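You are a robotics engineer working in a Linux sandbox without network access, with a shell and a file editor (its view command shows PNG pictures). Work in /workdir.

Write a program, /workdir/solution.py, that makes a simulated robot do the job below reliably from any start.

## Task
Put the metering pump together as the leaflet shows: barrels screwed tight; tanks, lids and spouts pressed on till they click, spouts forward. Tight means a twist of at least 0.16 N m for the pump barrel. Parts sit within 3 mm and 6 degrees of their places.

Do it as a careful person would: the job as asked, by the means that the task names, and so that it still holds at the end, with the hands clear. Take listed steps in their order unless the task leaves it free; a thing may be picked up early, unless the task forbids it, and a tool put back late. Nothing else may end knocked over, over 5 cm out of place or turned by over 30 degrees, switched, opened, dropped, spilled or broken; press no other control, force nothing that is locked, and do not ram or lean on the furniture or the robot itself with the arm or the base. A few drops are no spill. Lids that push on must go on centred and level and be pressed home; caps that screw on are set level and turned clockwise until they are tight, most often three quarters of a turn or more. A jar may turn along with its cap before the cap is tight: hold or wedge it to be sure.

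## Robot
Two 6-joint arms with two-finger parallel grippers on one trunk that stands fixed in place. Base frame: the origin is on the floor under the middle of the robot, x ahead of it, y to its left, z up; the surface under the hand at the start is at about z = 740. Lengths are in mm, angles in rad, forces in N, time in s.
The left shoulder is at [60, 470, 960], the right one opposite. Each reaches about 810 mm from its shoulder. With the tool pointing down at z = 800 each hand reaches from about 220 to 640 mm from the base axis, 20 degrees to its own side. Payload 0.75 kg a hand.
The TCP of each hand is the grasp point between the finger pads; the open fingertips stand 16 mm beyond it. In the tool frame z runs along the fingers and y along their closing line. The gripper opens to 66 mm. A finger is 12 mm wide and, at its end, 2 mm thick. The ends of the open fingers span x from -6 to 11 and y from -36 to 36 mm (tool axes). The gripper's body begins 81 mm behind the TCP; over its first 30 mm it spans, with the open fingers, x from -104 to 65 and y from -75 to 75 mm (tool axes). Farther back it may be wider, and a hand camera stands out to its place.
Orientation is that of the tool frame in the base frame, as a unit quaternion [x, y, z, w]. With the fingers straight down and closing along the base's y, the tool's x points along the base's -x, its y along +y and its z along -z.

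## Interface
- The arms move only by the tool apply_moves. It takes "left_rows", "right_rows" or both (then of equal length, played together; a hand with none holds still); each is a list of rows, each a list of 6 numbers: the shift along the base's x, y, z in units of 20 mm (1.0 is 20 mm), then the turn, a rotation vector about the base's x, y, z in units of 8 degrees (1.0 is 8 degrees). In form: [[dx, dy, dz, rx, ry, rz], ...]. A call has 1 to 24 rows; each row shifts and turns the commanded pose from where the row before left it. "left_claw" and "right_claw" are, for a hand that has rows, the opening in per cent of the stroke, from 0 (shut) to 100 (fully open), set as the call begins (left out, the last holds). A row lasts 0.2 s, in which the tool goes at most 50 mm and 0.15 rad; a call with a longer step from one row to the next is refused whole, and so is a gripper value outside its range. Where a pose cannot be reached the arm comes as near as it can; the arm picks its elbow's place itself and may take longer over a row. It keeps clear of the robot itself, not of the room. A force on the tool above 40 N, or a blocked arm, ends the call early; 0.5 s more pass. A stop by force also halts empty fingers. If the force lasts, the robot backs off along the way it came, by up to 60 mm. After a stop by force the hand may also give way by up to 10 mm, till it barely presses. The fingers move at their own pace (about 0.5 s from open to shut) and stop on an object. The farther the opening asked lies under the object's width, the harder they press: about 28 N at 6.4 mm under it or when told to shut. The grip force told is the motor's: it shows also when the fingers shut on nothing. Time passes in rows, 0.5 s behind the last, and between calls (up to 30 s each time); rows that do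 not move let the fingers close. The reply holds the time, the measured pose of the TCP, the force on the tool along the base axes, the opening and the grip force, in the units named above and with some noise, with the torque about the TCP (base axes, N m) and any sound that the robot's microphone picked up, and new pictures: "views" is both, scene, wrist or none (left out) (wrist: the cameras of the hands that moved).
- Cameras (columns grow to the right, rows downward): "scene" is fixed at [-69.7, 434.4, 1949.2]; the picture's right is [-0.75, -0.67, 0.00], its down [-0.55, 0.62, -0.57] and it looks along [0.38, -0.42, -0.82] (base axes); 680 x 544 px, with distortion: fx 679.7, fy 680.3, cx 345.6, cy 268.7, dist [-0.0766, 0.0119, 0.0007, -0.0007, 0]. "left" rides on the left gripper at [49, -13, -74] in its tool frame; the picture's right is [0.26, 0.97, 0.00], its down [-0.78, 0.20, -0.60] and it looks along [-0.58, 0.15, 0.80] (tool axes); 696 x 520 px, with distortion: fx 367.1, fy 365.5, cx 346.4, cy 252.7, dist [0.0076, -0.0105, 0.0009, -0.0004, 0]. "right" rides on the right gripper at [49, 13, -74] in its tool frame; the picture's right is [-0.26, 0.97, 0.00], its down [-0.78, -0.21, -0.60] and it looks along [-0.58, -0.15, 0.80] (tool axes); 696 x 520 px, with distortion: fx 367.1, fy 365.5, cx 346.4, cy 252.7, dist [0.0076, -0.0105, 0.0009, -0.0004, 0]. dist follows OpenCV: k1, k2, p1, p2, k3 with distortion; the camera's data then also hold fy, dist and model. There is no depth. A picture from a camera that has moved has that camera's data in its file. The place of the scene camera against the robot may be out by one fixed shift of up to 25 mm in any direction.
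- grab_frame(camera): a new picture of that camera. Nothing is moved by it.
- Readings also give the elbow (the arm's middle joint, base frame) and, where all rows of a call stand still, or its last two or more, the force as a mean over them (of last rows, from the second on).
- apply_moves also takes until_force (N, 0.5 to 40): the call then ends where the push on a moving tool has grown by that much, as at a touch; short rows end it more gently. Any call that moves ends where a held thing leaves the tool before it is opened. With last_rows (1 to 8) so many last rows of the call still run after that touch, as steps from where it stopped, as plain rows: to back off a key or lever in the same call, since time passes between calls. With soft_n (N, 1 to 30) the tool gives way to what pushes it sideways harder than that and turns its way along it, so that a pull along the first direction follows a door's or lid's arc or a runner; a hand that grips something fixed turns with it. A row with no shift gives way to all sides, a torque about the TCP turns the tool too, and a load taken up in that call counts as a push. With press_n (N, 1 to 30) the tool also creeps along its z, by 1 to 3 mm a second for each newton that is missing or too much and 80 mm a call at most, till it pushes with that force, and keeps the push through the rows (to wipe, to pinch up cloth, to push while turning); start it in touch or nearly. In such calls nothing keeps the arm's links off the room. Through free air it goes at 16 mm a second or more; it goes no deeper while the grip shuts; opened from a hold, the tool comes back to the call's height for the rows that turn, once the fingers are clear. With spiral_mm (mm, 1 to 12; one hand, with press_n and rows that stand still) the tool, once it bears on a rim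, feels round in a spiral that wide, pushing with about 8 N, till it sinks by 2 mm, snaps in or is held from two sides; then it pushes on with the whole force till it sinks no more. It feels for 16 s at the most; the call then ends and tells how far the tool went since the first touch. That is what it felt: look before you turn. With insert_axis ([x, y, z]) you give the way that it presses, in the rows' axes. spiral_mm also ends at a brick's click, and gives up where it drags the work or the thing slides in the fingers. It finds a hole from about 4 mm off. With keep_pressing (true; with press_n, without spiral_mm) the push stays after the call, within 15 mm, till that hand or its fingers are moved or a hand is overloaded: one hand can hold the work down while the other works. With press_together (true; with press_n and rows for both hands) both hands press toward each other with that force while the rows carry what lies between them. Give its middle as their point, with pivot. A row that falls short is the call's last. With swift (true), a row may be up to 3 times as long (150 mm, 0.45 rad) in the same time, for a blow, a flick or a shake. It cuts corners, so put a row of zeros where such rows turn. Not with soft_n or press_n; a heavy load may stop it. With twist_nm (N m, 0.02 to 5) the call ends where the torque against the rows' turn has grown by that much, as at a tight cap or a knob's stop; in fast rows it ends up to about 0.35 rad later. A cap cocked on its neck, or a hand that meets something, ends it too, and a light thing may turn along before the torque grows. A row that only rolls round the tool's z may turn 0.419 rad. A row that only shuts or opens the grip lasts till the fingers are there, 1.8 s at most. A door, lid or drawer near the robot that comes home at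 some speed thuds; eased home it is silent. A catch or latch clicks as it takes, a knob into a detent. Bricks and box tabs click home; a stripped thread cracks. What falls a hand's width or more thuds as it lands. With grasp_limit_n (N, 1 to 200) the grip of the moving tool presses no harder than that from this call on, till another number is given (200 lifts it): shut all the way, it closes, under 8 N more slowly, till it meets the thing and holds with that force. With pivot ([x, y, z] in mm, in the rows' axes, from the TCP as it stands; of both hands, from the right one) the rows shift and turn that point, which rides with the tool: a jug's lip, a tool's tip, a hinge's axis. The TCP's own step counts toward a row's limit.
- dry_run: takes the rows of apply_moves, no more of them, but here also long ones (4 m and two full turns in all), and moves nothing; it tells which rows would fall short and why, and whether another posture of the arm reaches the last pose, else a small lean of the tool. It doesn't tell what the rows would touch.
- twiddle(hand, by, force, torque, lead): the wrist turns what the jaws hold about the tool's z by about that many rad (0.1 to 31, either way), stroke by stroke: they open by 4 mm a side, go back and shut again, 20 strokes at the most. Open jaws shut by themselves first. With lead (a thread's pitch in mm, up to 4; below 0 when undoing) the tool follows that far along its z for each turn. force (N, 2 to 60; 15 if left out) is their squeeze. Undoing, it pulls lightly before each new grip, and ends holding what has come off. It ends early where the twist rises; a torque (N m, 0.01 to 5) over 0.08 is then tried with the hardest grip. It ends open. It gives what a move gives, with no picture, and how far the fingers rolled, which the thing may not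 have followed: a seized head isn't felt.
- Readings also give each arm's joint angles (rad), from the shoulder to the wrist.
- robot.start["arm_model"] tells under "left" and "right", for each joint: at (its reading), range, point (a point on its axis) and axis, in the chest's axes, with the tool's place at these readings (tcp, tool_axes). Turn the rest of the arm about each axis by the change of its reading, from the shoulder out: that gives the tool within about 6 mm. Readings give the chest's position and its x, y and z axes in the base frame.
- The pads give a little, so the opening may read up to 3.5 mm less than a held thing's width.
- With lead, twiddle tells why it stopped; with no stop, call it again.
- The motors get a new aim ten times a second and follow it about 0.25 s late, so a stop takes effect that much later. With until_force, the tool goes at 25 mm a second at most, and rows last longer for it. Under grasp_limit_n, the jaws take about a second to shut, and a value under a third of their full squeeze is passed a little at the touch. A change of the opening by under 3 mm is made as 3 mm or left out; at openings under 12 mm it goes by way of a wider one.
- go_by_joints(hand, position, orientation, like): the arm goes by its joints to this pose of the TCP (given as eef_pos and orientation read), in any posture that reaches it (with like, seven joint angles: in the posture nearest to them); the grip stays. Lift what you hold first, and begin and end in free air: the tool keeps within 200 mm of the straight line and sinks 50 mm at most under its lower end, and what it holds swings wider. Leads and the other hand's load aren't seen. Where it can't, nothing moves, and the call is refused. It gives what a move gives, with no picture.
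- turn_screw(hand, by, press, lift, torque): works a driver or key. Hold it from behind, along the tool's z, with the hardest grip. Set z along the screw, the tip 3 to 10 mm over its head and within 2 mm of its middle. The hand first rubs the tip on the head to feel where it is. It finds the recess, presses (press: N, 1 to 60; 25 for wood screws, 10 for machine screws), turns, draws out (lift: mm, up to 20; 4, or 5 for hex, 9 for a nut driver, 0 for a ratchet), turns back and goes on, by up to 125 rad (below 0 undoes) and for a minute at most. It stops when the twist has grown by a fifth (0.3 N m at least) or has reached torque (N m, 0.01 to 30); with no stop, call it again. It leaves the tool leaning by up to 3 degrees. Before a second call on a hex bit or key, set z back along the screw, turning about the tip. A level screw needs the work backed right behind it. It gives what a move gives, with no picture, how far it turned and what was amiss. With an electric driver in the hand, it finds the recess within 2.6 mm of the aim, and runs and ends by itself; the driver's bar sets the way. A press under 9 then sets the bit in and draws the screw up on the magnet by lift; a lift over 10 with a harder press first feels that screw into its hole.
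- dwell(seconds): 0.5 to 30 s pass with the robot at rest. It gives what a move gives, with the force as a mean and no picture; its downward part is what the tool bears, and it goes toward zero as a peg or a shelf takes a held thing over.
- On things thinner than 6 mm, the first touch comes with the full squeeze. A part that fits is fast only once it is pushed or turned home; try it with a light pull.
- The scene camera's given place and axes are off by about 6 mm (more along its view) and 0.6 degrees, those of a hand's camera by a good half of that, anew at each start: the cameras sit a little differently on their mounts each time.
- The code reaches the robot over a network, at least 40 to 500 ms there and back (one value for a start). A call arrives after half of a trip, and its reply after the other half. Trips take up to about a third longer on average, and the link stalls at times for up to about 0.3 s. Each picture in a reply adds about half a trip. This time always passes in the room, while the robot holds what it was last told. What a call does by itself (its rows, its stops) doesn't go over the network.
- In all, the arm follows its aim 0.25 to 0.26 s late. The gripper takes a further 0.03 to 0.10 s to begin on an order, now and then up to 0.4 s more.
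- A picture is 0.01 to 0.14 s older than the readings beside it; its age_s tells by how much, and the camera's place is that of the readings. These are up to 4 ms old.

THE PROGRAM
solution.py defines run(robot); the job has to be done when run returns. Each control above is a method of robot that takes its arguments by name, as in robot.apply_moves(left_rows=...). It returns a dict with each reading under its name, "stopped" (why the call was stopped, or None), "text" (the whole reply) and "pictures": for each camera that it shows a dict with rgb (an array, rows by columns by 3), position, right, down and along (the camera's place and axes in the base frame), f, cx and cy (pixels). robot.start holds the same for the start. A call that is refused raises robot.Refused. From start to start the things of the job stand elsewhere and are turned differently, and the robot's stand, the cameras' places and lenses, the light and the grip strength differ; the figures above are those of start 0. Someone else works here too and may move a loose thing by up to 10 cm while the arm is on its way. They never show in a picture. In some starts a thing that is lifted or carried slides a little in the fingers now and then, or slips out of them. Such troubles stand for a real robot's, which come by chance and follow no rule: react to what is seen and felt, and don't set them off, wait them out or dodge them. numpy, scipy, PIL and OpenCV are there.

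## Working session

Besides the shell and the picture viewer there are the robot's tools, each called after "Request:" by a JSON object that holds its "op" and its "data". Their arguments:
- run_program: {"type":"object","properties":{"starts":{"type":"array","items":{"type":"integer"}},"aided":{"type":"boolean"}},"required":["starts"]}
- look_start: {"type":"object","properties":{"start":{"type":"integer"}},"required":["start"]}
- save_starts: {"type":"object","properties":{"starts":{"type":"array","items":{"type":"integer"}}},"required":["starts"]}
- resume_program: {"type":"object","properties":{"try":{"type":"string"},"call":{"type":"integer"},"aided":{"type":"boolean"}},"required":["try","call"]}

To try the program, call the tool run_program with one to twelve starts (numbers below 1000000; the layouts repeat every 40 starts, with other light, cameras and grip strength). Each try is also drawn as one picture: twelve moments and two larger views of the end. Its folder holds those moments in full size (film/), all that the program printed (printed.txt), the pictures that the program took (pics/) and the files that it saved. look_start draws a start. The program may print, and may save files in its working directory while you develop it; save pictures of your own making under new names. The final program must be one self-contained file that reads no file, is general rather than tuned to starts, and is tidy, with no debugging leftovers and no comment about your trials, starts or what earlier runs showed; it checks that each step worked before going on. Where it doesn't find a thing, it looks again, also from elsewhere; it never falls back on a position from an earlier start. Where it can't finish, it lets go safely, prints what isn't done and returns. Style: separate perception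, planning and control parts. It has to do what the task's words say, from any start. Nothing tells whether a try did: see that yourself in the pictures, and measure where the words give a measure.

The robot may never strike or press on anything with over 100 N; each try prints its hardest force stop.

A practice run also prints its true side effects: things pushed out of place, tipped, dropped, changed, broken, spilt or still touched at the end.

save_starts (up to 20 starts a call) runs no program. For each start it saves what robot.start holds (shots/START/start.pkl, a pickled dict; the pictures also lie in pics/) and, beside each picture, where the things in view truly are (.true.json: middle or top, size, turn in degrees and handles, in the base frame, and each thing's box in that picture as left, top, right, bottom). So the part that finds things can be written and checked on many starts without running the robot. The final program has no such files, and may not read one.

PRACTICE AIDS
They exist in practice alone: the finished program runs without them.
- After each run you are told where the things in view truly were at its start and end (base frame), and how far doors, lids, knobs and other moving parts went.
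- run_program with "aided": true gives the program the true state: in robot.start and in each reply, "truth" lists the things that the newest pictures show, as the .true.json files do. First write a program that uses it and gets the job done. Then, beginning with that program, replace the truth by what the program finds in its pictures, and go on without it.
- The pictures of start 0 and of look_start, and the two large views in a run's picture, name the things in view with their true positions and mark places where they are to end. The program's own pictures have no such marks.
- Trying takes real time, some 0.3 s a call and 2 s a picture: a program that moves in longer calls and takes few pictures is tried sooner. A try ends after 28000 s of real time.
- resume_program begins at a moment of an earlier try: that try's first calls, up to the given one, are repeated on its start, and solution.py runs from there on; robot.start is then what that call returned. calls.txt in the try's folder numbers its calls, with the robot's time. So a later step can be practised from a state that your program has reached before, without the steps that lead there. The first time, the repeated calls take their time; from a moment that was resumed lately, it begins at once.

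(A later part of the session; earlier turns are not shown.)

```bash
cd /workdir; cat src/g_control.py src/i_lookout.py
```

```text
from f2_plan import *
# =============================================================================================
# Control: moving an arm with soft joints
# =============================================================================================


class Trouble(Exception):
    """A step that did not work."""


def camera_pose(picture):
    axes = np.array([picture["right"], picture["down"], picture["along"]]).T
    return pose(picture["position"], Rotation.from_matrix(axes).as_matrix())


class Arm:
    """Sends an arm along postures. The commands lead each joint by its friction and its load."""

    STIFFNESS = np.array([90, 300, 700, 100, 300, 50]) * 1000.0       # N mm per rad
    FRICTION = np.array([2, 7.5, 5, 2, 3, 2]) / 1000                  # rad of lag without a load
    GEAR_LOSS = np.array([0, 0.48, 0.6, 0, 0, 0])                     # more lag, as a share of the sag
    RUN_UP = np.array([4, 12, 7, 5, 5, 5]) / 1000                     # rad

    def __init__(self, robot, hand):
        self.robot, self.hand, start = robot, hand, robot.start
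        self.origin = np.round(np.add(start["chest position"], start["arm_model"][hand]["point"][1]))
        self._read(start)
        mount = inverse(shifted(arm_chain(self.q)[2], self.origin)) @ camera_pose(start["pictures"][hand])
        self.lighting = Lighting()
        shift = finger_shift(View(start["pictures"][hand], mount, self.lighting), pose(), self.opening)
        self.kinematics = Kinematics(pose(self.origin), shifted(mount, -shift))
        self.heard, self.view = "", None
        self.pops, self.failed = [], []     # tool poses at which a catch was heard to let go, and a step went wrong
        outward = rot_z(math.copysign(0.3, self.origin[1]))
        self.parked = arm_joints(pose(outward @ [330, 0, 130], outward @ DOWN))
        self._let_be()

    @property
    def tool(self):
        return self.kinematics.tool(self.q)

    def _read(self, reply):
        """Takes in the readings; the pose reading adds a digit to the joint readings."""
        self.reply, hand = reply, self.hand
        coarse = np.array(reply[f"{hand}_joint angles"])[[0, 1, 3, 4, 5, 6]] * JOINT_SIGNS[hand]
        read = pose(reply[f"{hand}_eef_pos"] - self.origin, Rotation.from_quat(reply[f"{hand}_orientation"]).as_matrix())
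        weight, slopes = spread(0.06, 0.04), jacobian(coarse)
        self.q = coarse + np.linalg.solve(slopes.T @ weight @ slopes + np.eye(6) / 0.0005 ** 2,
                                          slopes.T @ weight @ difference(read, arm_chain(coarse)[2]))
        self.opening, self.squeeze = reply[f"{hand}_gripper_width"], reply[f"{hand}_finger_force"]
        self.force = np.array(reply.get(f"{hand}_mean force", reply[f"{hand}_wrist_force"]))
        self.torque = np.array(reply[f"{hand}_wrist_torque"])

    def _let_be(self):
        """The robot's command now is the one that holds the arm where it stands."""
        self.wanted, self.way = self.q, np.zeros(6)
        self.aim = self._aim_at(self.q, 0 * Z)

    def _aim_at(self, q, push):
        sag = weight_torques(q) / self.STIFFNESS
        load = jacobian(q)[:3].T @ (self.kinematics.shoulder[:3, :3].T @ push) / self.STIFFNESS
        return arm_chain(q - sag + load + self.way * (self.FRICTION + self.GEAR_LOSS * np.abs(sag)))[2]

    def _rows_to(self, aim):
        step = difference(aim, self.aim)
        count = int(max(np.linalg.norm(step[:3]) / 48, np.linalg.norm(step[3:]) / 0.145)) + 1
        self.aim = aim
        return [(np.r_[step[:3] / 20, np.degrees(step[3:]) / 8] / count).tolist()] * count

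    def _send(self, rows, **options):
        while rows:
            cut = len(rows) if len(rows) <= 24 else min(24, len(rows) - 4)
            batch, rows = rows[:cut], rows[cut:]
            extras = {key: value for key, value in options.items() if key != "views" or not rows}
            try:
                self._read(self.robot.apply_moves(**{f"{self.hand}_rows": batch}, **extras))
            except self.robot.Refused as refusal:
                self._let_be()
                raise Trouble(f"a move was refused ({refusal})") from None
            self.heard += (sound := str(self.reply.get("heard") or ""))
            self.pops += [self.tool] * ("pop" in sound)
            if self.reply["stopped"] or "out of reach" in self.reply["text"]:
                self._let_be()
                raise Trouble(f"the {self.hand} arm was stopped ({self.reply['stopped'] or 'out of reach'})")

    def follow(self, path, push=0 * Z, touching=False, rest=1, **options):
        """Goes through the postures. Unless the hand touches something, its lag is learnt at the end."""
        rows, reached = [], self.wanted if touching else self.q
        for k, q in enumerate(path):
            back = ((q - reached) * self.way <= 0) & (np.abs(q - reached) > 1e-3)
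            self.way = np.where(back, np.sign(q - reached), self.way)
            if k == 0 and back[1:3].any():
                rows += self._rows_to(self._aim_at(reached, push))
            rows += self._rows_to(self._aim_at(q, push))
            reached = np.where((q - reached) * self.way > 0, q, reached)
        self.wanted = path[-1]
        self._send(rows + [[0.0] * 6] * rest, **options)
        if not touching:
            lag = difference(self._aim_at(self.q, push), self.aim)
            self.aim = displaced(self.aim, lag * [1, 1, 1, 0.6, 0.6, 0.6])

    def press(self, tool, push, **options):
        """Holds a tool pose against something, with a force."""
        self.wanted = self.kinematics.solve(tool)
        self._send(self._rows_to(self._aim_at(self.wanted, push)) + [[0.0] * 6] * 2, **options)

    def glide(self, tool, step=8.0, **options):
        """Goes straight to a tool pose."""
        start = self.kinematics.tool(self.wanted) if options.get("touching") else self.tool
        path = line(self.kinematics, start, tool, step)
        if path is None:
            raise Trouble(f"a place is out of the {self.hand} arm's reach")
        self.follow(path, **options)

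    def advance(self, shift, **options):
        """Shifts the wanted pose on, whatever the hand may touch."""
        self.glide(shifted(self.kinematics.tool(self.wanted), shift), touching=True, rest=0, **options)

    def settle(self, tool, point, tolerance):
        """Comes down to a tool pose again and again, until a point (in tool axes) is over its place.

        Each joint makes a short run-up, so that its friction acts the same way every time and further on.
        """
        self.way = np.where(self.kinematics.solve(shifted(tool, -3 * Z)) > self.kinematics.solve(tool), 1, -1)
        offset, run_up = 0 * Z, self.way * self.RUN_UP
        for gain in (0.9, 0.7, 0.6, 0.5, 0.4, 0.4, 0.4, 0.4):
            wanted = self.kinematics.solve(shifted(tool, offset))
            if not in_range(wanted, 0):
                break
            self.wanted, self.way = wanted, -self.way
            rows = self._rows_to(self._aim_at(wanted - run_up, 0 * Z)) + [[0.0] * 6]
            self.way = -self.way
            for share in (1, 0.6, 0.3, 0):
                rows += self._rows_to(self._aim_at(wanted - share * run_up, 0 * Z))
            self._send(rows)
            miss = move(self.tool, point) - move(tool, point)
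            trace('    settle', miss, np.degrees(difference(self.tool, tool)[3:])) #dev
            if np.linalg.norm(miss * [1, 1, 0.2]) < tolerance:
                break
            offset = offset - gain * np.clip(miss, -4, 4)
        self.wanted, self.aim = self.q, self._aim_at(self.q, 0 * Z)

    def set_opening(self, opening):
        """Opens the fingers that far, or shuts them on something, and waits till they have done so."""
        for _ in range(3):
            before = self.opening
            self._send([[0.0] * 6] * 2, **{f"{self.hand}_claw": min(100.0, 100 * opening / FULL_OPENING)})
            if abs(self.opening - opening) < 2 or (self.squeeze > 15 and abs(self.opening - before) < 0.5):
                break

    def look(self):
        """A view from the hand's camera, with the arm at rest."""
        self._send([[0.0] * 6], views="wrist")
        self.view = View(self.reply["pictures"][self.hand], self.kinematics.camera(self.q), self.lighting)
        self.view.hide_fingers(self.tool, self.opening)
        return self.view
from h_hands import *
# =============================================================================================
# Control: looking around
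# =============================================================================================

TABLE_HEIGHT = 740.0
BASE_VIEWS = ((360, 0, 15), (300, -75, 10), (300, 75, 10), (270, 0, 40), (300, 35, -15), (230, -35, 25),
              (330, 45, 30), (330, -45, 30), (260, 0, 10))      # distance, turn, pitch
SEARCH_ORDER = ("tank", "lid", "barrel", "rack", "piston", "yoke", "spout", "strainer", "peg")


class Lookout:
    """Takes the cameras where they have to be to find the base and the parts."""

    def __init__(self, robot, hands, world):
        self.robot, self.hands, self.world = robot, hands, world
        self.searches = 0

    def survey(self):
        """Finds the base, calibrates both arms on it, and finds the leaflet and the parts."""
        world, views = self.world, []
        self._anchor_world()
        for arm in self.hands.arms:
            views += self._calibrate(arm) + self._scan(arm, 0)
        leaflet = search_leaflet(views)
        trace('  leaflet', round(leaflet.share, 2), leaflet.pose[:3, 3]) #dev
        if leaflet.share > 0.3:
            world.leaflet = LEAFLET, leaflet.pose
        holders = [Part(RACK), Part(PEG), Part(PEG)]
        for part in sorted(world.parts + holders, key=lambda part: SEARCH_ORDER.index(part.kind.family)):
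            if self._find(part, views) and part in holders:
                world.holders.append(part)

    def _find(self, part, views):
        part.pose = find_thing(views, part.kind, self.world.bodies())
        return part.pose is not None

    def _overviews(self):
        """Views in the robot's frame that may show the base."""
        pictures, arms = self.robot.start["pictures"], self.hands.arms
        for arm in arms:
            arm.follow(sweep(arm.q, arm.parked))
        for picture in (self.robot.grab_frame(camera="scene")["pictures"]["scene"], *pictures.values()):
            yield View(picture, camera_pose(picture), Lighting())
        for arm, y in itertools.product(arms, (150, 0)):
            arm.follow(sweep(arm.q, arm.kinematics.solve(pose([330, math.copysign(y, arm.origin[1]), 1020], DOWN))))
            view = arm.look()
            arm.follow(sweep(arm.q, arm.parked))
            yield view

    def _anchor_world(self):
        for view in self._overviews():
            score, base = search_base(view, TABLE_HEIGHT - TABLE_TOP + PLATE_TOP, np.array([480, 0]), 330,
                                      np.radians(np.arange(-180, 180, 6)))
            trace('  overview', round(score, 2), base[:3, 3], yaw_of(base)) #dev
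            if score > 0.55:
                for arm in self.hands.arms:
                    arm.kinematics = Kinematics(inverse(base) @ arm.kinematics.shoulder, arm.kinematics.mount)
                return
        raise Trouble("the pump base was not found")

    def _calibrate(self, arm):
        """Shows the base to an arm's camera from several sides; gives the views."""
        kinematics, shots = arm.kinematics, []
        for distance, turn, pitch in BASE_VIEWS:
            view = len(kinematics.sightings) < 6 and self.hands.look_at(arm, PLATE_TOP * Z, distance, turn, pitch)
            if not view:
                continue
            shots.append((view, arm.q))
            guess = pose()
            if len(kinematics.sightings) < 4:
                guess = search_base(view, PLATE_TOP, np.zeros(2), 90, np.radians(np.arange(-12, 13, 3)))[1]
            fit = fit_pose([view], BASE, guess, spread(30, 8), [(BOARD, guess)], (25, 16, 10, 6, 4, 3, 3))
            trace('  sighting', arm.hand, round(fit.share, 2), difference(fit.pose, pose()) * [1, 1, 1, 57, 57, 57]) #dev
            if fit.share > 0.6:
                kinematics.learn(arm.q, inverse(view.camera) @ fit.pose, fit.information)
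        if len(kinematics.sightings) < 3:
            raise Trouble(f"the {arm.hand} camera did not make out the pump base")
        for view, q in shots:
            view.camera = kinematics.camera(q)
        return [view for view, _ in shots]

    def _scan(self, arm, turn):
        """Views of an arm's half of the board."""
        side = math.copysign(1, arm.origin[1])
        targets = ((-60, 180), (-60, 360), (40, 360), (40, 180), (170, 180), (170, 360))
        return [view for x, y in targets if (view := self.hands.look_at(arm, np.array([x, side * y, 20]), 340, turn, 5))]

    def _nearer_arm(self, point):
        return min(self.hands.arms, key=lambda arm: np.linalg.norm(arm.kinematics.shoulder[:3, 3] - point))

    def _around(self, point, turn):
        """Views of one place from several sides."""
        arm = self._nearer_arm(point)
        return [view for more, pitch in ((-55, 15), (0, 30), (0, -5), (55, 15))
                if (view := self.hands.look_at(arm, point * [1, 1, 0] + 20 * Z, 320, turn + more, pitch))]

    def find_missing(self, parts):
        """Looks for each of some parts whose place is not known: where it was, then all over the board."""
        for part in parts:
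            if part.pose is not None:
                continue
            self.searches += 1
            turn = 20 * (self.searches % 3 - 1)
            if part.last is not None and self._find(part, self._around(part.last, turn)):
                continue
            for more in (40, -40):
                views = [view for arm in self.hands.arms for view in self._scan(arm, turn + more)]
                if self._find(part, views + self._around(0 * Z, turn + more)):
                    break

    def find_base_again(self):
        """For a base that has been moved."""
        for view in self._around(self.world.base[:3, 3], 0):
            score, guess = search_base(view, PLATE_TOP, self.world.base[:2, 3], 130, np.radians(np.arange(-45, 46, 3)))
            fit = fit_pose([view], BASE, guess, spread([8, 8, 1], [0.2, 0.2, 4]), [(BOARD, pose())], (16, 10, 6, 4, 3))
            if fit.share > 0.5:
                self.world.move_base(fit.pose)
                self.world.base_astray = False
                return

    def inspect(self, part, visit):
        """Makes sure, from above, that a part and its neighbours are still in their places."""
        arm, R = visit.arm, visit.tool[:3, :3]
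        out = part.centre - arm.kinematics.shoulder[:3, 3]
        turn = wrap(math.atan2(-R[1, 0], -R[0, 0]) - math.atan2(out[1], out[0]))
        view = self.hands.look_at(arm, part.centre, 250, math.degrees(turn), 10)
        near = [other for other in self.world.parts if other.pose is not None and not other.mounted
                and np.linalg.norm(other.centre - part.centre) < 200]
        for other in near if view else []:
            if not other.found_again and self._astray(view, other, [4, 4, 1], 7):
                other.lose()
                raise Trouble(f"the {other.kind.name} is no longer where it was")

    def check_pump(self):
        """Makes sure that the outer parts are still on; one that does not show there is looked for on the board."""
        hands, world = self.hands, self.world
        views = [view for arm in hands.arms if (view := hands.look_at(arm, move(world.base, [-10, 0, 90]), 260, 0, 25))]
        for part in world.parts:
            if part.kind.family in ("lid", "yoke", "spout") and all(self._astray(view, part, 2, 5) for view in views):
                around = [view for arm in hands.arms for view in self._scan(arm, 0)] + self._around(0 * Z, 0)
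                if (fallen := find_thing(around, part.kind, world.bodies())) is not None:
                    part.pose, part.side = fallen, None
                    raise Trouble(f"the {part.kind.name} has come off")

    def _astray(self, view, part, doubt, limit):
        """Whether a view shows that a part has left its place."""
        fit, merit = refit(view, part, self.world.bodies(part), doubt, [1, 1, 3])
        away = np.linalg.norm((fit.pose - part.pose)[:3, 3])
        return merit is not None and (merit < 0.14 or away > limit and merit > 0.4)
```

```bash
cd /workdir; cat src/d_finding.py src/d2_tracking.py src/c2_world.py
```

```text
from c2_world import *
# =============================================================================================
# Perception: finding things
# =============================================================================================


def search_base(view, height, middle, span, yaws):
    """The level pose, with the plate's top at a height, in which the base's coloured marks fit a view best."""
    cell, half = 3.0, 30
    marks = np.mgrid[-half:half + 1, -half:half + 1].reshape(2, -1).T * cell
    count = int(span / cell) + half
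    ground = middle + np.mgrid[-count:count + 1, -count:count + 1].transpose(1, 2, 0) * cell
    pixels = view.project(np.dstack([ground, np.full(ground.shape[:2], height)]))
    blue, red, green = (view.match(material, pixels) * view.sees(pixels) for material in (BLUE, RED, GREEN))
    best = (-np.inf, None)
    for yaw in yaws:
        points = np.c_[marks @ rot_z(yaw)[:2, :2], np.full(len(marks), PLATE_TOP)]
        seen = cast([(BASE, pose())], Z * 1e4, unit(points - Z * 1e4))[1].reshape(2 * half + 1, -1)
        plate = (seen == GREY).astype(np.float32)
        score = sum(cv2.matchTemplate(found.astype(np.float32), (seen == material) * share - plate * blame, cv2.TM_CCORR)
                    for found, material, share, blame in
                    ((blue, BLUE, np.float32(1), 0.3), (red, RED, np.float32(1), 0.3), (green, GREEN, np.float32(0), 0.15)))
        row, column = np.unravel_index(score.argmax(), score.shape)
        share = score.max() / np.isin(seen, (BLUE, RED)).sum()
        if share > best[0]:
            best = share, pose([*ground[row + half, column + half], height - PLATE_TOP], rot_z(yaw))
    return best


def search_leaflet(views):
    """The pose of the leaflet's front, which stands behind the board and is brighter than what is around it."""
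    along = np.linspace(-1, 1, 9)
    rim = np.array([(0, 200 * a, 0) for a in along] + [(0, 210 * s, 130 + 120 * a) for a in along for s in (1, -1)])
    out = np.array([-Z] * 9 + [Y, -Y] * 9) * 6
    poses = np.array([pose([x, y, TABLE_TOP], rot_z(yaw) @ rot_y(LEAFLET_LEAN)) for x in range(200, 360, 8)
                      for y in range(-160, 161, 10) for yaw in np.radians(np.arange(-26, 27, 2))])
    inner, outer = ((rim + side * out) @ poses[:, :3, :3].transpose(0, 2, 1) + poses[:, None, :3, 3] for side in (-1, 1))
    score = np.zeros(len(poses))
    for view in views:
        a, b = view.project(inner), view.project(outer)
        rise = np.clip(view.brightness(a) - view.brightness(b), -0.15, 0.15)
        score += (rise * view.match(WHITE, a) * view.sees(a) * view.sees(b)).sum(1)
    return fit_pose(views, LEAFLET, poses[score.argmax()], spread([8, 8, 1], [0.3, 1, 2]), [(BOARD, pose())])


@dataclass
class Sketch:
    """How a shape should look in a view, on a grid of pixels."""
    pixels: np.ndarray
    cell: float             # area of a cell of the grid (px)
    on: np.ndarray          # where the shape shows
    material: np.ndarray
    height: np.ndarray      # of the point that shows


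def sketch(view, shape, T, others=()):
    corners = view.project(move(T, shape.edge_points[::3]))
    low, high = np.maximum(corners.min(0), 0), np.minimum(corners.max(0), view.size)
    if (high <= low).any():
        return None
    step = max(1.0, math.sqrt((high - low).prod()) / 22)
    pixels = np.dstack(np.meshgrid(*(np.arange(a - 3 * step, b + 3 * step, step) for a, b in zip(low, high))))
    rays = view.rays(pixels.reshape(-1, 2))
    depth, material, body, _ = cast([(shape, T), *others], view.eye, rays)
    height = view.eye[2] + rays[:, 2] * np.where(body == 0, depth, 0)
    return Sketch(pixels, step ** 2, *(a.reshape(pixels.shape[:2]) for a in (body == 0, material, height)))


def likeness(views, kind, T, others, unseen=0.0):
    """How well the colours on and around a thing in a pose agree with the views (0 to 1).

    A thing whose own colour would be hidden gets the value unseen for that.
    """
    sums = np.zeros((3, 2))
    for view in views:
        drawn = sketch(view, kind.shape, T, others)
        if drawn is None:
            continue
        seen, coloured = view.sees(drawn.pixels), drawn.material == kind.colour
        colour, green = view.match(kind.colour, drawn.pixels), view.match(GREEN, drawn.pixels)
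        near, beyond = (cv2.dilate(drawn.on.astype(np.uint8), np.ones((size, size))) > 0 for size in (3, 7))
        for k, (where, agreement) in enumerate(((drawn.on & coloured, colour), (drawn.on & ~coloured, 1 - green),
                                                (beyond & ~near & ~coloured, 1 - colour))):
            sums[k] += agreement[where & seen].sum(), (where & seen).sum()
    colour, rest, around = (sums[:, 0] + [10 * unseen, 1, 1]) / (sums[:, 1] + [10, 1, 1])
    return colour * (0.4 + 0.6 * rest) * around


def ground_under(point, bodies):
    """The height of the table, the board or the base under a point."""
    return 300 - cast([body for body in bodies if body[0] in (BASE, BOARD, TABLE)], point * [1, 1, 0] + 300 * Z, -Z[None])[0][0]


def facing(views, point, count=5):
    """The nearest views that have a point in sight."""
    return sorted((view for view in views if view.sees(view.project(point))),
                  key=lambda view: np.linalg.norm(view.eye - point))[:count]


def point_at(view, pixel, height):
    ray = view.rays(pixel[None])[0]
    return view.eye + np.multiply.outer((height - view.eye[2]) / ray[2], ray)


def strange_patches(views, colour, bodies):
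    """Patches of a colour that show against the ground, in more than one view: (view, middle, area)."""
    patches, places = [], []
    plain = np.array([shape in (BOARD, TABLE, RACK.shape) for shape, _ in bodies] + [False])
    for view in views:
        _, labels, stats, middles = cv2.connectedComponentsWithStats((view.maps[colour] > 110) * view.free)
        for label in np.flatnonzero(stats[1:, 4] >= 12) + 1:
            pixels = np.argwhere(labels == label)[::stats[label, 4] // 12, ::-1]
            rays = view.rays(pixels)
            depth, material, body, _ = cast(bodies, view.eye, rays)
            on_plate = (material == GREY) & (np.abs(view.eye[2] + depth * rays[:, 2] - PLATE_TOP) < 2)
            if rays[:, 2].max() > -0.35 or ((plain[body] | on_plate) & (material != colour)).mean() < 0.5:
                continue
            inmost = pixels[np.linalg.norm(pixels - middles[label], axis=1).argmin()]
            points = point_at(view, inmost, np.arange(TABLE_TOP, 100, 3))
            seen, same = np.zeros((2, len(points)))
            for other in views:
                at = other.project(points)
                seen, same = seen + other.sees(at), same + other.sees(at) * other.match(colour, at)
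            support = (same - 1) / np.maximum(seen - 1, 1) * (np.abs(points[:, :2] - [60, 0]) < [290, 560]).all(1)
            if support.max() > 0.3:
                patches.append((view, middles[label], stats[label, 4]))
                places.append(points[support.argmax()])
    order = sorted(range(len(patches)), key=lambda k: -patches[k][2])
    return [patches[k] for rank, k in enumerate(order)
            if sum(np.linalg.norm(places[k] - places[j]) < 15 for j in order[:rank]) < 4]


def guesses(view, middle, area, kind, attitudes, bodies):
    """Poses in which a thing would account for a patch of its colour."""
    grounds = {round(max(ground_under(point_at(view, middle, height), bodies), TABLE_TOP)) for height in (-8, 15, 35)}
    for ground, attitude in itertools.product(grounds, attitudes):
        centre = move(attitude, kind.shape.centre)
        T = shifted(attitude, point_at(view, middle, ground + centre[2]) - centre)
        if not (drawn := sketch(view, kind.shape, T)):
            continue
        count, labels = cv2.connectedComponents((drawn.on & (drawn.material == kind.colour)).astype(np.uint8))
        for patch in (labels == label for label in range(1, count)):
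            if 0.3 < area / (patch.sum() * drawn.cell) < 2.5:
                height = drawn.height[patch].mean()
                yield shifted(T, point_at(view, middle, height) - point_at(view, drawn.pixels[patch].mean(0), height))


def has_room(kind, T, bodies):
    """Whether a thing in a pose is clear of the known bodies; the wooden ones are fixed on the board."""
    if kind.colour == WOOD and abs(ground_under(T[:3, 3], bodies)) > 1:
        return False
    points = move(T, kind.shape.surface[::7])
    return all(shape.distance(move(inverse(at), points)).min() > -4 for shape, at in bodies
               if shape not in (BOARD, TABLE, RACK.shape)
               and np.linalg.norm(move(at, shape.centre) - points[0]) < shape.bound + 2 * kind.shape.bound)


def examine(views, kind, T, bodies, level):
    """Fits a thing from a rough pose, kept level or free to tilt; gives the fit's merit and its pose."""
    near = facing(views, move(T, kind.shape.centre))
    if len(near) < 2:
        return 0.0, T
    fit = fit_pose(near, kind.shape, T, spread([6, 6, 2], [0.5, 0.5, 8]) if level else spread(6, 15), bodies)
    merit = fit.share * math.sqrt(likeness(near, kind, fit.pose, bodies)) * has_room(kind, fit.pose, bodies)
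    trace('     try',kind.name,round(fit.share,2),round(merit,2),fit.pose[:3,3],round(np.degrees(tilt_of(fit.pose)))) #dev
    return merit * (1 if level else 0.88), fit.pose


def leanings(kind, T, bodies):
    """Poses near a level one in which a thing would be propped up on something."""
    for lean, azimuth in itertools.product((0.2, 0.45), np.radians(np.arange(0, 360, 90))):
        leaning = turned(T, from_rotvec(rot_z(azimuth) @ X * lean), move(T, kind.shape.centre))
        points = move(leaning, kind.shape.surface)
        sunk = max(ground_under(point, bodies) - point[2] for point in points[points[:, 2].argsort()[:40:4]])
        yield shifted(leaning, Z * np.clip(sunk, -10, 10))


def find_thing(views, kind, bodies):
    """The best pose, beside the known bodies, of a thing of a kind in the views; or None."""
    patches, found = strange_patches(views, kind.colour, bodies), [(0.0, None)]
    for up in kind.ups:
        attitudes, tried = kind.resting(up), []
        poses = {tuple(np.rint(T[:3] / [0.1, 0.1, 0.1, 5]).flat): T
                 for patch in patches for T in guesses(*patch, kind, attitudes, bodies)}
        ranked = [(likeness(facing(views, move(T, kind.shape.centre), 3), kind, T, bodies), T)
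                  for T in poses.values() if has_room(kind, T, bodies)]
        trace('   ranked',len(patches),len(ranked)) #dev
        for rough, T in sorted(ranked, key=itemgetter(0), reverse=True):
            if rough > 0.12 and len(tried) < 12 and sum(np.linalg.norm(T[:3, 3] - at) < 25 for at in tried) < 4:
                tried.append(T[:3, 3])
                found.append(examine(views, kind, T, bodies, True))
        merit, T = max(found, key=itemgetter(0))
        if 0.15 < merit < 0.7 and kind.colour != WOOD:
            found += [examine(views, kind, leaning, bodies, False) for leaning in leanings(kind, T, bodies)]
        if merit > 0.4:
            break
    merit, T = max(found, key=itemgetter(0))
    trace('  found',kind.name,round(merit,2)) #dev
    return T if merit > 0.28 else None
from d_finding import *
# =============================================================================================
# Perception: keeping track of things in single views
# =============================================================================================


def worth(fit):
    return fit.found * fit.share


def loosened(prior, kind, T, turn):
    """A prior that lets a part which is not round also turn about its own axis, by about so many degrees."""
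    free = np.r_[0, 0, 0, T[:3, 2]] * math.radians(turn) * (not kind.round)
    return np.linalg.inv(np.linalg.inv(prior) + np.outer(free, free))


def fit_any_turn(view, kind, start, prior, others, reaches=(12, 8, 5, 3, 3)):
    """Fits a part that may also have turned a little about its own axis."""
    prior = loosened(prior, kind, start, 4)
    return max((fit_pose([view], kind.shape, start, prior, others, reaches, start @ pose(R=rot_z(turn)))
                for turn in np.radians([0] if kind.round else [0, -3, 3, -7, 7, -11, 11])), key=worth)


def refit(view, part, others, shift, turn):
    """Fits a part near its known pose. Gives the fit, and its merit if enough of the part should show."""
    fit = fit_any_turn(view, part.kind, part.pose, spread(shift, turn), others, (16, 10, 6, 4, 3, 3))
    merit = fit.share * math.sqrt(likeness([view], part.kind, fit.pose, others, unseen=0.6))
    shows = fit.expected > 12 and view.sees(view.project(part.centre))
    trace('   refit',part.kind.name,round(merit,2),round(fit.share,2),round(fit.expected),shows,difference(fit.pose,part.pose)*[1,1,1,57,57,57]) #dev
    return fit, merit if shows else None


def fit_base(view, start, others, doubt):
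    """Fits the pump base near a pose that is known to about doubt (mm); None if it is not there."""
    for size, reaches in ((doubt, (8, 5, 3, 3)), (8, (25, 16, 10, 6, 4, 3))):
        fit = fit_pose([view], BASE, start, spread([size, size, doubt / 2], np.array([doubt, doubt, 2 * size]) * 0.13),
                       others, reaches)
        trace('   base',round(fit.share,2),round(fit.found),difference(fit.pose,start)*[1,1,1,57,57,57]) #dev
        if fit.share > 0.45:
            return fit.pose
        if fit.expected < 60:
            return start
    return None


def fit_held(view, kind, start, pads, others):
    """Fits a held part that may have slid down, swung or turned between the pads, whose frame is given.

    Gives the fit and whether the part has left the pose in which it was held.
    """
    closing = pads[:3, 1]
    down = unit(-Z + closing * closing[2])
    frame = pose(pads[:3, 3], np.c_[np.cross(closing, down), closing, down])

    def fit_from(T, play, reaches=(12, 8, 5, 3, 3), guess=None):
        prior = loosened(spread_about(T, frame, [play, 0.4, 2.5], [0.8, 5 * play, 0.8]), kind, T, 2.5 * play)
        return fit_pose([view], kind.shape, T, prior, others, reaches, guess)

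    steady = fit_from(start, 0.5)
    slides, turns = (range(0, 30, 5), [0]) if kind.round else ((0, 5, 10), (0, -4.5, 4.5, -9, 9, -14, 14))
    trials = [shifted(turned(start @ pose(R=rot_z(turn)), from_rotvec(closing * swing), pads[:3, 3]), down * slide)
              for slide in slides for swing in np.radians(np.arange(-40, 41, 8)) for turn in np.radians(turns)]
    rough = sorted(((fit_from(T, 1.2, (14, 7)), T) for T in trials), key=lambda pair: -worth(pair[0]))
    moved = max((fit_from(T, 1.2, (8, 5, 3, 3), fit.pose) for fit, T in rough[:8]), key=worth)
    trace('   held',round(steady.share,2),round(steady.found),difference(steady.pose,start)*[1,1,1,57,57,57],'| moved',round(moved.share,2),round(moved.found),difference(moved.pose,start)*[1,1,1,57,57,57]) #dev
    return (moved, True) if worth(moved) > 1.3 * worth(steady) + 2 else (steady, False)


def fit_standing(view, kind, start, height, doubt, others):
    """Fits a held part whose origin is known to be at a height, which tells its distance from the camera."""
    ray = start[:3, 3] - view.eye
    start = shifted(start, ray / ray[2] * (height - start[2, 3]))
    return fit_any_turn(view, kind, start, spread([1.5, 1.5, doubt], 1.2), others)


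def outline_near(view, camera, bodies, others, point):
    """How much of some bodies' outlines would show near a point if a view's camera were elsewhere."""
    view, total = copy.copy(view), 0.0
    view.camera = camera
    for shape, T in bodies:
        outline = visible_outline(view, shape, T, [body for body in others if body[1] is not T])
        total += outline.weight @ np.exp(-0.5 * ((move(T, outline.points) - point) ** 2).sum(1) / 35 ** 2)
    return total
from c_vision import *
# =============================================================================================
# What is known of the table
# =============================================================================================


@dataclass(eq=False)
class Part:
    kind: Kind
    pose: np.ndarray = None     # None while it is in a hand or has not been found
    side: int = None            # where on the pump it has been mounted: 1 left, -1 right, 0 middle
    last: np.ndarray = None     # where it was when it went missing

    @property
    def body(self):
        return self.kind.shape, self.pose

    @property
    def centre(self):
        return move(self.pose, self.kind.shape.centre)

    @property
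    def mounted(self):
        return self.side is not None

    @property
    def found_again(self):
        """Whether it went missing and then turned up in the same place."""
        return self.last is not None and np.linalg.norm(self.centre - self.last) < 6

    def lose(self):
        self.last, self.pose, self.side = self.centre, None, None


class World:
    """Poses are in the frame that the pump base had when it was first seen."""

    def __init__(self):
        self.base, self.base_astray = pose(), False
        self.leaflet = (LEAFLET_ROOM, pose([205, 0, TABLE_TOP], rot_y(LEAFLET_LEAN)))
        self.parts = [Part(kind) for step in LEAFLET_STEPS for kind in step]
        self.holders = []       # the rack and the pegs

    def bodies(self, *without):
        placed = [part.body for part in self.parts + self.holders if part.pose is not None and part not in without]
        return [(BASE, self.base), (BOARD, pose()), (TABLE, pose()), self.leaflet] + placed

    def move_base(self, T):
        for part in self.parts:
            if part.mounted:
                part.pose = T @ inverse(self.base) @ part.pose
        self.base = T

    def loosen(self, point):
        """A catch has let go near a point, so the spouts there have to be put on anew."""
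        for part in self.parts:
            if part.kind is SPOUT and part.mounted and np.linalg.norm(part.centre - point) < 110:
                part.side = None

    def supports(self, kind, side):
        """The mounted parts that a part goes on; none for one that goes on the base."""
        below = {"lid": "tank", "piston": "barrel", "yoke": "piston"}.get(kind.family)
        return [part for part in self.parts if part.mounted and part.kind.family == below and side in (0, part.side)]

    def seat(self, kind, side):
        """The pose in which a part is home."""
        supports = self.supports(kind, side)
        if not supports:
            socket = {"barrel": BOSS, "spout": NIPPLE}.get(kind.family, SPIGOT)
            return self.base @ pose([*socket * [1, side], kind.seat])
        mouths = [move(part.pose, Z * (kind.seat + kind.entry)) for part in supports]
        across = (mouths[0] - mouths[1]) * supports[0].side if len(mouths) > 1 else self.base[:3, 1]
        return pose(np.mean(mouths, 0) - Z * kind.entry, rot_z(math.atan2(-across[0], across[1])))

    def open_steps(self):
        """The parts that are still missing on the pump, step by step of the leaflet, as (kind, side)."""
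        done = [(part.kind, part.side) for part in self.parts]
        steps = [[task for task in zip(step, (1, -1) if len(step) > 1 else (0,)) if task not in done]
                 for step in LEAFLET_STEPS]
        return [step for step in steps if step]
```

```bash
cd /workdir; cat src/a_geometry.py src/b_shapes.py src/b2_kit.py
```

```text
import copy
import functools
import itertools
import math
from dataclasses import dataclass, replace
from operator import itemgetter

import cv2
import numpy as np
from scipy.optimize import least_squares
from scipy.spatial import ConvexHull
from scipy.spatial.transform import Rotation

# =============================================================================================
# Geometry
# =============================================================================================

X, Y, Z = np.eye(3)
DOWN = np.diag([-1.0, 1.0, -1.0])


def unit(v):
    return v / (np.linalg.norm(v, axis=-1, keepdims=True) + 1e-12)


def rot_y(angle):
    c, s = math.cos(angle), math.sin(angle)
    return np.array([[c, 0, s], [0, 1, 0], [-s, 0, c]])


def rot_z(angle):
    c, s = math.cos(angle), math.sin(angle)
    return np.array([[c, -s, 0], [s, c, 0], [0, 0, 1]])


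def from_rotvec(v):
    return cv2.Rodrigues(np.array(v, float))[0]


def to_rotvec(R):
    sine = np.array([R[2, 1] - R[1, 2], R[0, 2] - R[2, 0], R[1, 0] - R[0, 1]]) / 2
    angle = math.atan2(math.hypot(*sine), (R.trace() - 1) / 2)
    return sine / np.sinc(angle / math.pi) if angle < 3 else Rotation.from_matrix(R).as_rotvec()


def align(a, b):
    """The smallest rotation that takes direction a to direction b."""
    axis = np.cross(a, b)
    if np.linalg.norm(axis) < 1e-9:
        return np.eye(3) if a @ b > 0 else from_rotvec(unit(np.cross(a, [0.6, 0.8, 0])) * math.pi)
    return from_rotvec(unit(axis) * math.atan2(np.linalg.norm(axis), a @ b))


def wrap(angle):
    return (angle + math.pi) % (2 * math.pi) - math.pi


def pose(p=(0, 0, 0), R=None):
    T = np.eye(4)
    T[:3, 3] = p
    if R is not None:
        T[:3, :3] = R
    return T


def inverse(T):
    return pose(-T[:3, :3].T @ T[:3, 3], T[:3, :3].T)


def move(T, points):
    return np.asarray(points) @ T[:3, :3].T + T[:3, 3]


def shifted(T, shift):
    return pose(T[:3, 3] + shift, T[:3, :3])


def turned(T, R, pivot):
    return pose(pivot + R @ (T[:3, 3] - pivot), R @ T[:3, :3])


def displaced(T, step):
    """T shifted by step[:3] and turned about its own origin by step[3:], both in outer axes."""
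    return pose(T[:3, 3] + step[:3], from_rotvec(step[3:]) @ T[:3, :3])


def difference(T, start):
    """The step for which displaced(start, step) is T."""
    return np.r_[T[:3, 3] - start[:3, 3], to_rotvec(T[:3, :3] @ start[:3, :3].T)]


def tilt_of(T):
    return math.acos(min(1.0, max(-1.0, T[2, 2])))


def yaw_of(T):
    return math.atan2(T[1, 0] - T[0, 1], T[0, 0] + T[1, 1])


def ramp(x, low, high):
    return np.clip((x - low) / (high - low), 0, 1)


TRACE=[] #dev
def trace(*a): [f(*a) for f in TRACE] #dev
from a_geometry import *
# =============================================================================================
# The kit: shapes of the parts and their places on the pump base (mm)
# =============================================================================================

GREEN, BLUE, RED, BRASS, WOOD, GREY, WHITE, BLACK, UNKNOWN = range(9)


class Shape:
    """A union of cylinders (end, end, radius, material) and boxes (corner, corner, material)."""

    def __init__(self, rods=(), boxes=()):
        self.foot = np.array([r[0] for r in rods], float).reshape(-1, 3)
        span = np.array([r[1] for r in rods], float).reshape(-1, 3) - self.foot
        self.axis, self.length = unit(span), np.linalg.norm(span, axis=1)
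        self.radius = np.array([r[2] for r in rods], float)
        self.low = np.array([b[0] for b in boxes], float).reshape(-1, 3)
        self.high = np.array([b[1] for b in boxes], float).reshape(-1, 3)
        self.material = np.array([piece[-1] for piece in (*rods, *boxes)])
        self._sample_edges()
        self._sample_surface()
        ends = np.array([self.edge_points.min(0), self.edge_points.max(0)])
        self.centre, self.top = ends.mean(0), ends[1, 2]
        self.bound = np.linalg.norm(self.edge_points - self.centre, axis=1).max()

    def _sample_edges(self):
        """Points along the rims and box edges, and along the axes for the cylinders' flanks."""
        edges, flanks = [], []
        for k, (foot, axis, length, radius) in enumerate(
                zip(self.foot, self.axis, self.length, self.radius)):
            count = int(np.clip(radius * 4, 12, 72))
            angle = np.arange(count) * 2 * math.pi / count
            out = np.c_[np.cos(angle), np.sin(angle), np.zeros(count)] @ align(Z, axis).T
            gap = 2 * math.pi * radius / count
            for height in (0, length) if length > 0.5 else (length,):
                edges += [(foot + axis * height + o * radius, np.cross(axis, o) * gap, k) for o in out]
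            count = int(length / 2)
            flanks += [(foot + axis * length * (i + 0.5) / count, axis * length / count, k)
                       for i in range(count)]
        for k, (low, high) in enumerate(zip(self.low, self.high), len(self.foot)):
            for along, a, b in itertools.product(range(3), (0, 1), (0, 1)):
                count = int(np.clip((high - low)[along] / 2.5, 1, 50))
                step = np.eye(3)[along] * (high - low) / count
                start = low + np.roll([0, a, b], along) * (high - low)
                edges += [(start + step * (i + 0.5), step, k) for i in range(count)]
        self.edge_points, self.edge_steps, self.edge_pieces = map(np.array, zip(*edges))
        self.flanks = tuple(map(np.array, zip(*flanks))) if flanks else None

    def _sample_surface(self):
        """Points all over the cylinders and along the boxes' edges."""
        points = [self.edge_points[self.edge_pieces >= len(self.foot)]]
        for foot, axis, length, radius in zip(self.foot, self.axis, self.length, self.radius):
            rings = [(radius, height) for height in np.linspace(0, length, int(length / 6) + 2)]
            rings += itertools.product(np.arange(radius - 6, 0, -6), (0, length))
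            for size, height in rings:
                angle = np.linspace(0, 2 * math.pi, int(size) + 5, endpoint=False)
                ring = np.c_[np.cos(angle), np.sin(angle), 0 * angle] * size
                points.append(foot + axis * height + ring @ align(Z, axis).T)
        points = np.vstack(points)
        self.surface = points[self.distance(points) > -0.5]

    def edges(self, eye):
        """Points that may lie on an outline seen from the eye, their tangents and their pieces."""
        if self.flanks is None:
            return self.edge_points, self.edge_steps, self.edge_pieces
        centre, step, piece = self.flanks
        axis, radius = self.axis[piece], self.radius[piece, None]
        out = eye - centre
        out -= axis * (out * axis).sum(1, keepdims=True)
        ratio = np.minimum(radius / (np.linalg.norm(out, axis=1, keepdims=True) + 1e-9), 1)
        middle = centre + unit(out) * radius * ratio
        side = np.cross(axis, unit(out)) * radius * np.sqrt(1 - ratio ** 2)
        return (np.vstack([self.edge_points, middle + side, middle - side]),
                np.vstack([self.edge_steps, step, step]), np.r_[self.edge_pieces, piece, piece])

    def cast(self, eye, rays):
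        """How far each unit ray goes to the shape (inf if it misses), and the piece that it hits."""
        start = eye - self.foot
        start_along = (start * self.axis).sum(1)
        ray_along = rays @ self.axis.T + 1e-12
        a = np.maximum(1 - ray_along ** 2, 1e-12)
        b = rays @ start.T - ray_along * start_along
        c = (start ** 2).sum(1) - start_along ** 2 - self.radius ** 2
        root = np.sqrt(np.maximum(b * b - a * c, 0))
        caps = -start_along / ray_along, (self.length - start_along) / ray_along
        slabs = [(corner - eye) / (rays[:, None] + 1e-12) for corner in (self.low, self.high)]
        enter = np.hstack([np.maximum((-b - root) / a, np.minimum(*caps)), np.minimum(*slabs).max(2)])
        leave = np.hstack([np.minimum((-b + root) / a, np.maximum(*caps)), np.maximum(*slabs).min(2)])
        enter[(enter >= leave) | (enter < 0)] = np.inf
        return enter.min(1), enter.argmin(1)

    def distance(self, points):
        """Signed distance of each point from the shape."""
        start = points[:, None] - self.foot
        along = (start * self.axis).sum(2)
        rods = np.stack([np.sqrt(np.maximum((start ** 2).sum(2) - along ** 2, 0)) - self.radius,
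                         np.abs(along - self.length / 2) - self.length / 2], 2)
        boxes = np.maximum(self.low - points[:, None], points[:, None] - self.high)
        return np.hstack([np.linalg.norm(np.maximum(d, 0), axis=2) + np.minimum(d.max(2), 0)
                          for d in (rods, boxes)]).min(1)


def stack(sections, at=(0, 0)):
    """Upright cylinders (bottom, top, radius, material) on one axis."""
    return [((*at, bottom), (*at, top), radius, material) for bottom, top, radius, material in sections]


from b_shapes import *

PLATE_TOP, TABLE_TOP = 30.0, -10.0
SIDES = {BLUE: 1, RED: -1}
BOSS, SPIGOT, NIPPLE = np.array([-18.0, 45.0]), np.array([52.0, 45.0]), np.array([-68.0, 20.5])


def base_shape():
    rods = []
    for colour, boss_mark, boss, spigot_mark, spigot in ((BLUE, 21.3, 11.8, 30.8, 11.55), (RED, 19.3, 9.95, 24.75, 9.8)):
        side = [1, SIDES[colour]]
        rods += stack([(30, 30.1, boss_mark, colour), (30, 39.5, boss, BRASS)], BOSS * side)
        rods += stack([(30, 30.1, spigot_mark, colour), (30, 40.7, spigot, BRASS)], SPIGOT * side)
        rods += stack([(30, 40, 3.9, BRASS)], NIPPLE * side)
    return Shape(rods, [((-83.6, -83.4, 6.6), (86.3, 83.4, 30), GREY), ((-95, -100, 0), (95, 100, 6.6), BLACK)])


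BASE = base_shape()
BOARD = Shape(boxes=[((-135, -440, TABLE_TOP), (205, 440, 0), GREEN)])
TABLE = Shape(boxes=[((-400, -900, TABLE_TOP - 30), (600, 900, TABLE_TOP), GREY)])
LEAFLET = Shape(boxes=[((0, -210, 0), (2, 210, 282), WHITE)])
LEAFLET_ROOM = Shape(boxes=[((0, -450, 0), (2, 450, 282), UNKNOWN)])     # stands in till it is found
LEAFLET_LEAN = math.radians(20)
HEADROOM = 95.0     # no loose part stands higher


@dataclass(eq=False)
class Kind:
    """A kind of thing. Its frame has the origin in the middle of its foot and z along its axis."""
    name: str
    family: str
    colour: int             # by which it is looked for
    shape: Shape
    grips: tuple = ()       # (height on the axis, width there, depth beyond the TCP)
    seat: float = 0.0       # height of its foot over the foot of what it goes on
    entry: float = 0.0      # how far over its seat it meets the rim of its socket
    catch: float = 0.0      # how far over its seat the thread or the catch stops it
    ups: tuple = (Z, X, -Z)     # its directions that can point up when it rests
    round: bool = True
    play: float = 14.0      # how much wider than it the fingers open at least

    def resting(self, up, step=15):
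        """Its poses at rest on level ground at the origin, with a direction up, for each turn that differs."""
        R = align(up, Z)
        middle = R @ self.shape.centre * [1, 1, 0] if up[2] == 0 else 0 * Z
        level = pose(-middle - Z * (self.shape.surface @ R[2]).min(), R)
        angles = [0] if self.round and up[2] else np.radians(np.arange(0, 360, step))
        return [pose(R=rot_z(angle)) @ level for angle in angles]


def barrel(name, colour, radius, bore):
    shape = Shape(stack([(0, 11, radius + 2.1, colour), (11, 57.5, radius, colour), (57.5, 57.6, bore, BLACK)]))
    return Kind(name, "barrel", colour, shape, [(44, 2 * radius, 3), (32, 2 * radius, 6)], PLATE_TOP, 9.5, 4.7)


def tank(name, colour, radius):
    shape = Shape(stack([(0, 13.6, radius, colour), (13.6, 94.2, radius, WHITE), (94.2, 94.3, radius - 3.1, UNKNOWN)]))
    return Kind(name, "tank", colour, shape, [(72, 2 * radius, 3), (56, 2 * radius, 6)], PLATE_TOP, 10.7, 1)


def lid(name, colour, radius):
    shape = Shape(stack([(0, 6.5, radius - 5.5, colour), (6.5, 16.5, radius, colour), (16.5, 19, radius - 1.8, colour)]))
    return Kind(name, "lid", colour, shape, [(13, 2 * radius, 9)], 89, 6, 3)


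def piston(name, colour, radius):
    shape = Shape(stack([(0, 0.8, radius - 1, colour), (0.8, 3.7, radius, colour), (3.7, 5.8, radius, BLACK),
                         (5.8, 14.8, radius, colour), (14.8, 16.9, radius, BLACK), (16.9, 20.5, radius, colour),
                         (20.5, 21.5, radius - 1, colour), (21.5, 60, 3.9, GREY), (60, 73.5, 5.9, colour),
                         (73.5, 90, 2.93, GREY), (90, 91, 1.93, GREY)]))
    return Kind(name, "piston", colour, shape, [(67, 12, 6)], 10.6, 47.4, ups=(Z, X))


def strainer():
    shape = Shape(stack([(0, 13, 5.8, BRASS), (13, 29.4, 5.8, GREY), (29.4, 32.6, 5.8, BRASS)]))
    return Kind("strainer", "strainer", BRASS, shape, [(27, 12, 8), (24, 12, 12), (22, 12, 15.5)], PLATE_TOP, 10.7)


def yoke():
    holes = [rod for side in (1, -1) for rod in stack([(14.6, 14.7, 3.66, BLACK)], (0, 44.6 * side))]
    shape = Shape(stack([(14.6, 26, 7, BLACK), (26, 36.8, 16.6, BLACK), (36.8, 39.5, 15, BLACK)]) + holes,
                  [((-10.7, -57.4, 0), (10.7, 57.4, 14.3), GREEN), ((-10.7, -57.4, 14.3), (10.7, 57.4, 14.6), GREY)])
    return Kind("yoke", "yoke", BLACK, shape, [(31, 34, 7)], 74, 17, round=False)


def spout():
    tube = [(-out, 0, height) for out, height in
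            ((0, 23.7), (0, 55), (3.1, 62.3), (10.5, 65.4), (41.4, 65.4), (46, 63.5), (47.9, 58.9), (47.9, 49.7))]
    shape = Shape(stack([(0, 23.7, 9.85, BLACK)]) + [(a, b, 3, GREY) for a, b in zip(tube, tube[1:])])
    return Kind("spout", "spout", BLACK, shape, [(16, 20, 8.5), (15, 20, 12)], PLATE_TOP, 10, 1.5, (Z, Y, -Y), False, 9)


STRAINER, YOKE, SPOUT = strainer(), yoke(), spout()
THREAD_PITCH = 1.5
CLICKING = ("tank", "lid", "spout")
RACK = Kind("rack", "rack", WOOD, Shape(boxes=[((-22.3, -115, 0), (22.3, 115, 12), WOOD)]), ups=(Z,), round=False)
PEG = Kind("peg", "peg", WOOD, Shape(stack([(0, 12, 3.9, WOOD)])), ups=(Z,))
LEAFLET_STEPS = [
    [barrel("blue barrel", BLUE, 16.25, 9.95), barrel("red barrel", RED, 14.25, 7.45)],
    [STRAINER, STRAINER],
    [tank("resin tank", BLUE, 28), tank("hardener tank", RED, 22)],
    [lid("blue lid", BLUE, 28.8), lid("red lid", RED, 22.8)],
    [piston("blue piston", BLUE, 9), piston("red piston", RED, 6.45)],
    [YOKE],
    [SPOUT, SPOUT]]
```

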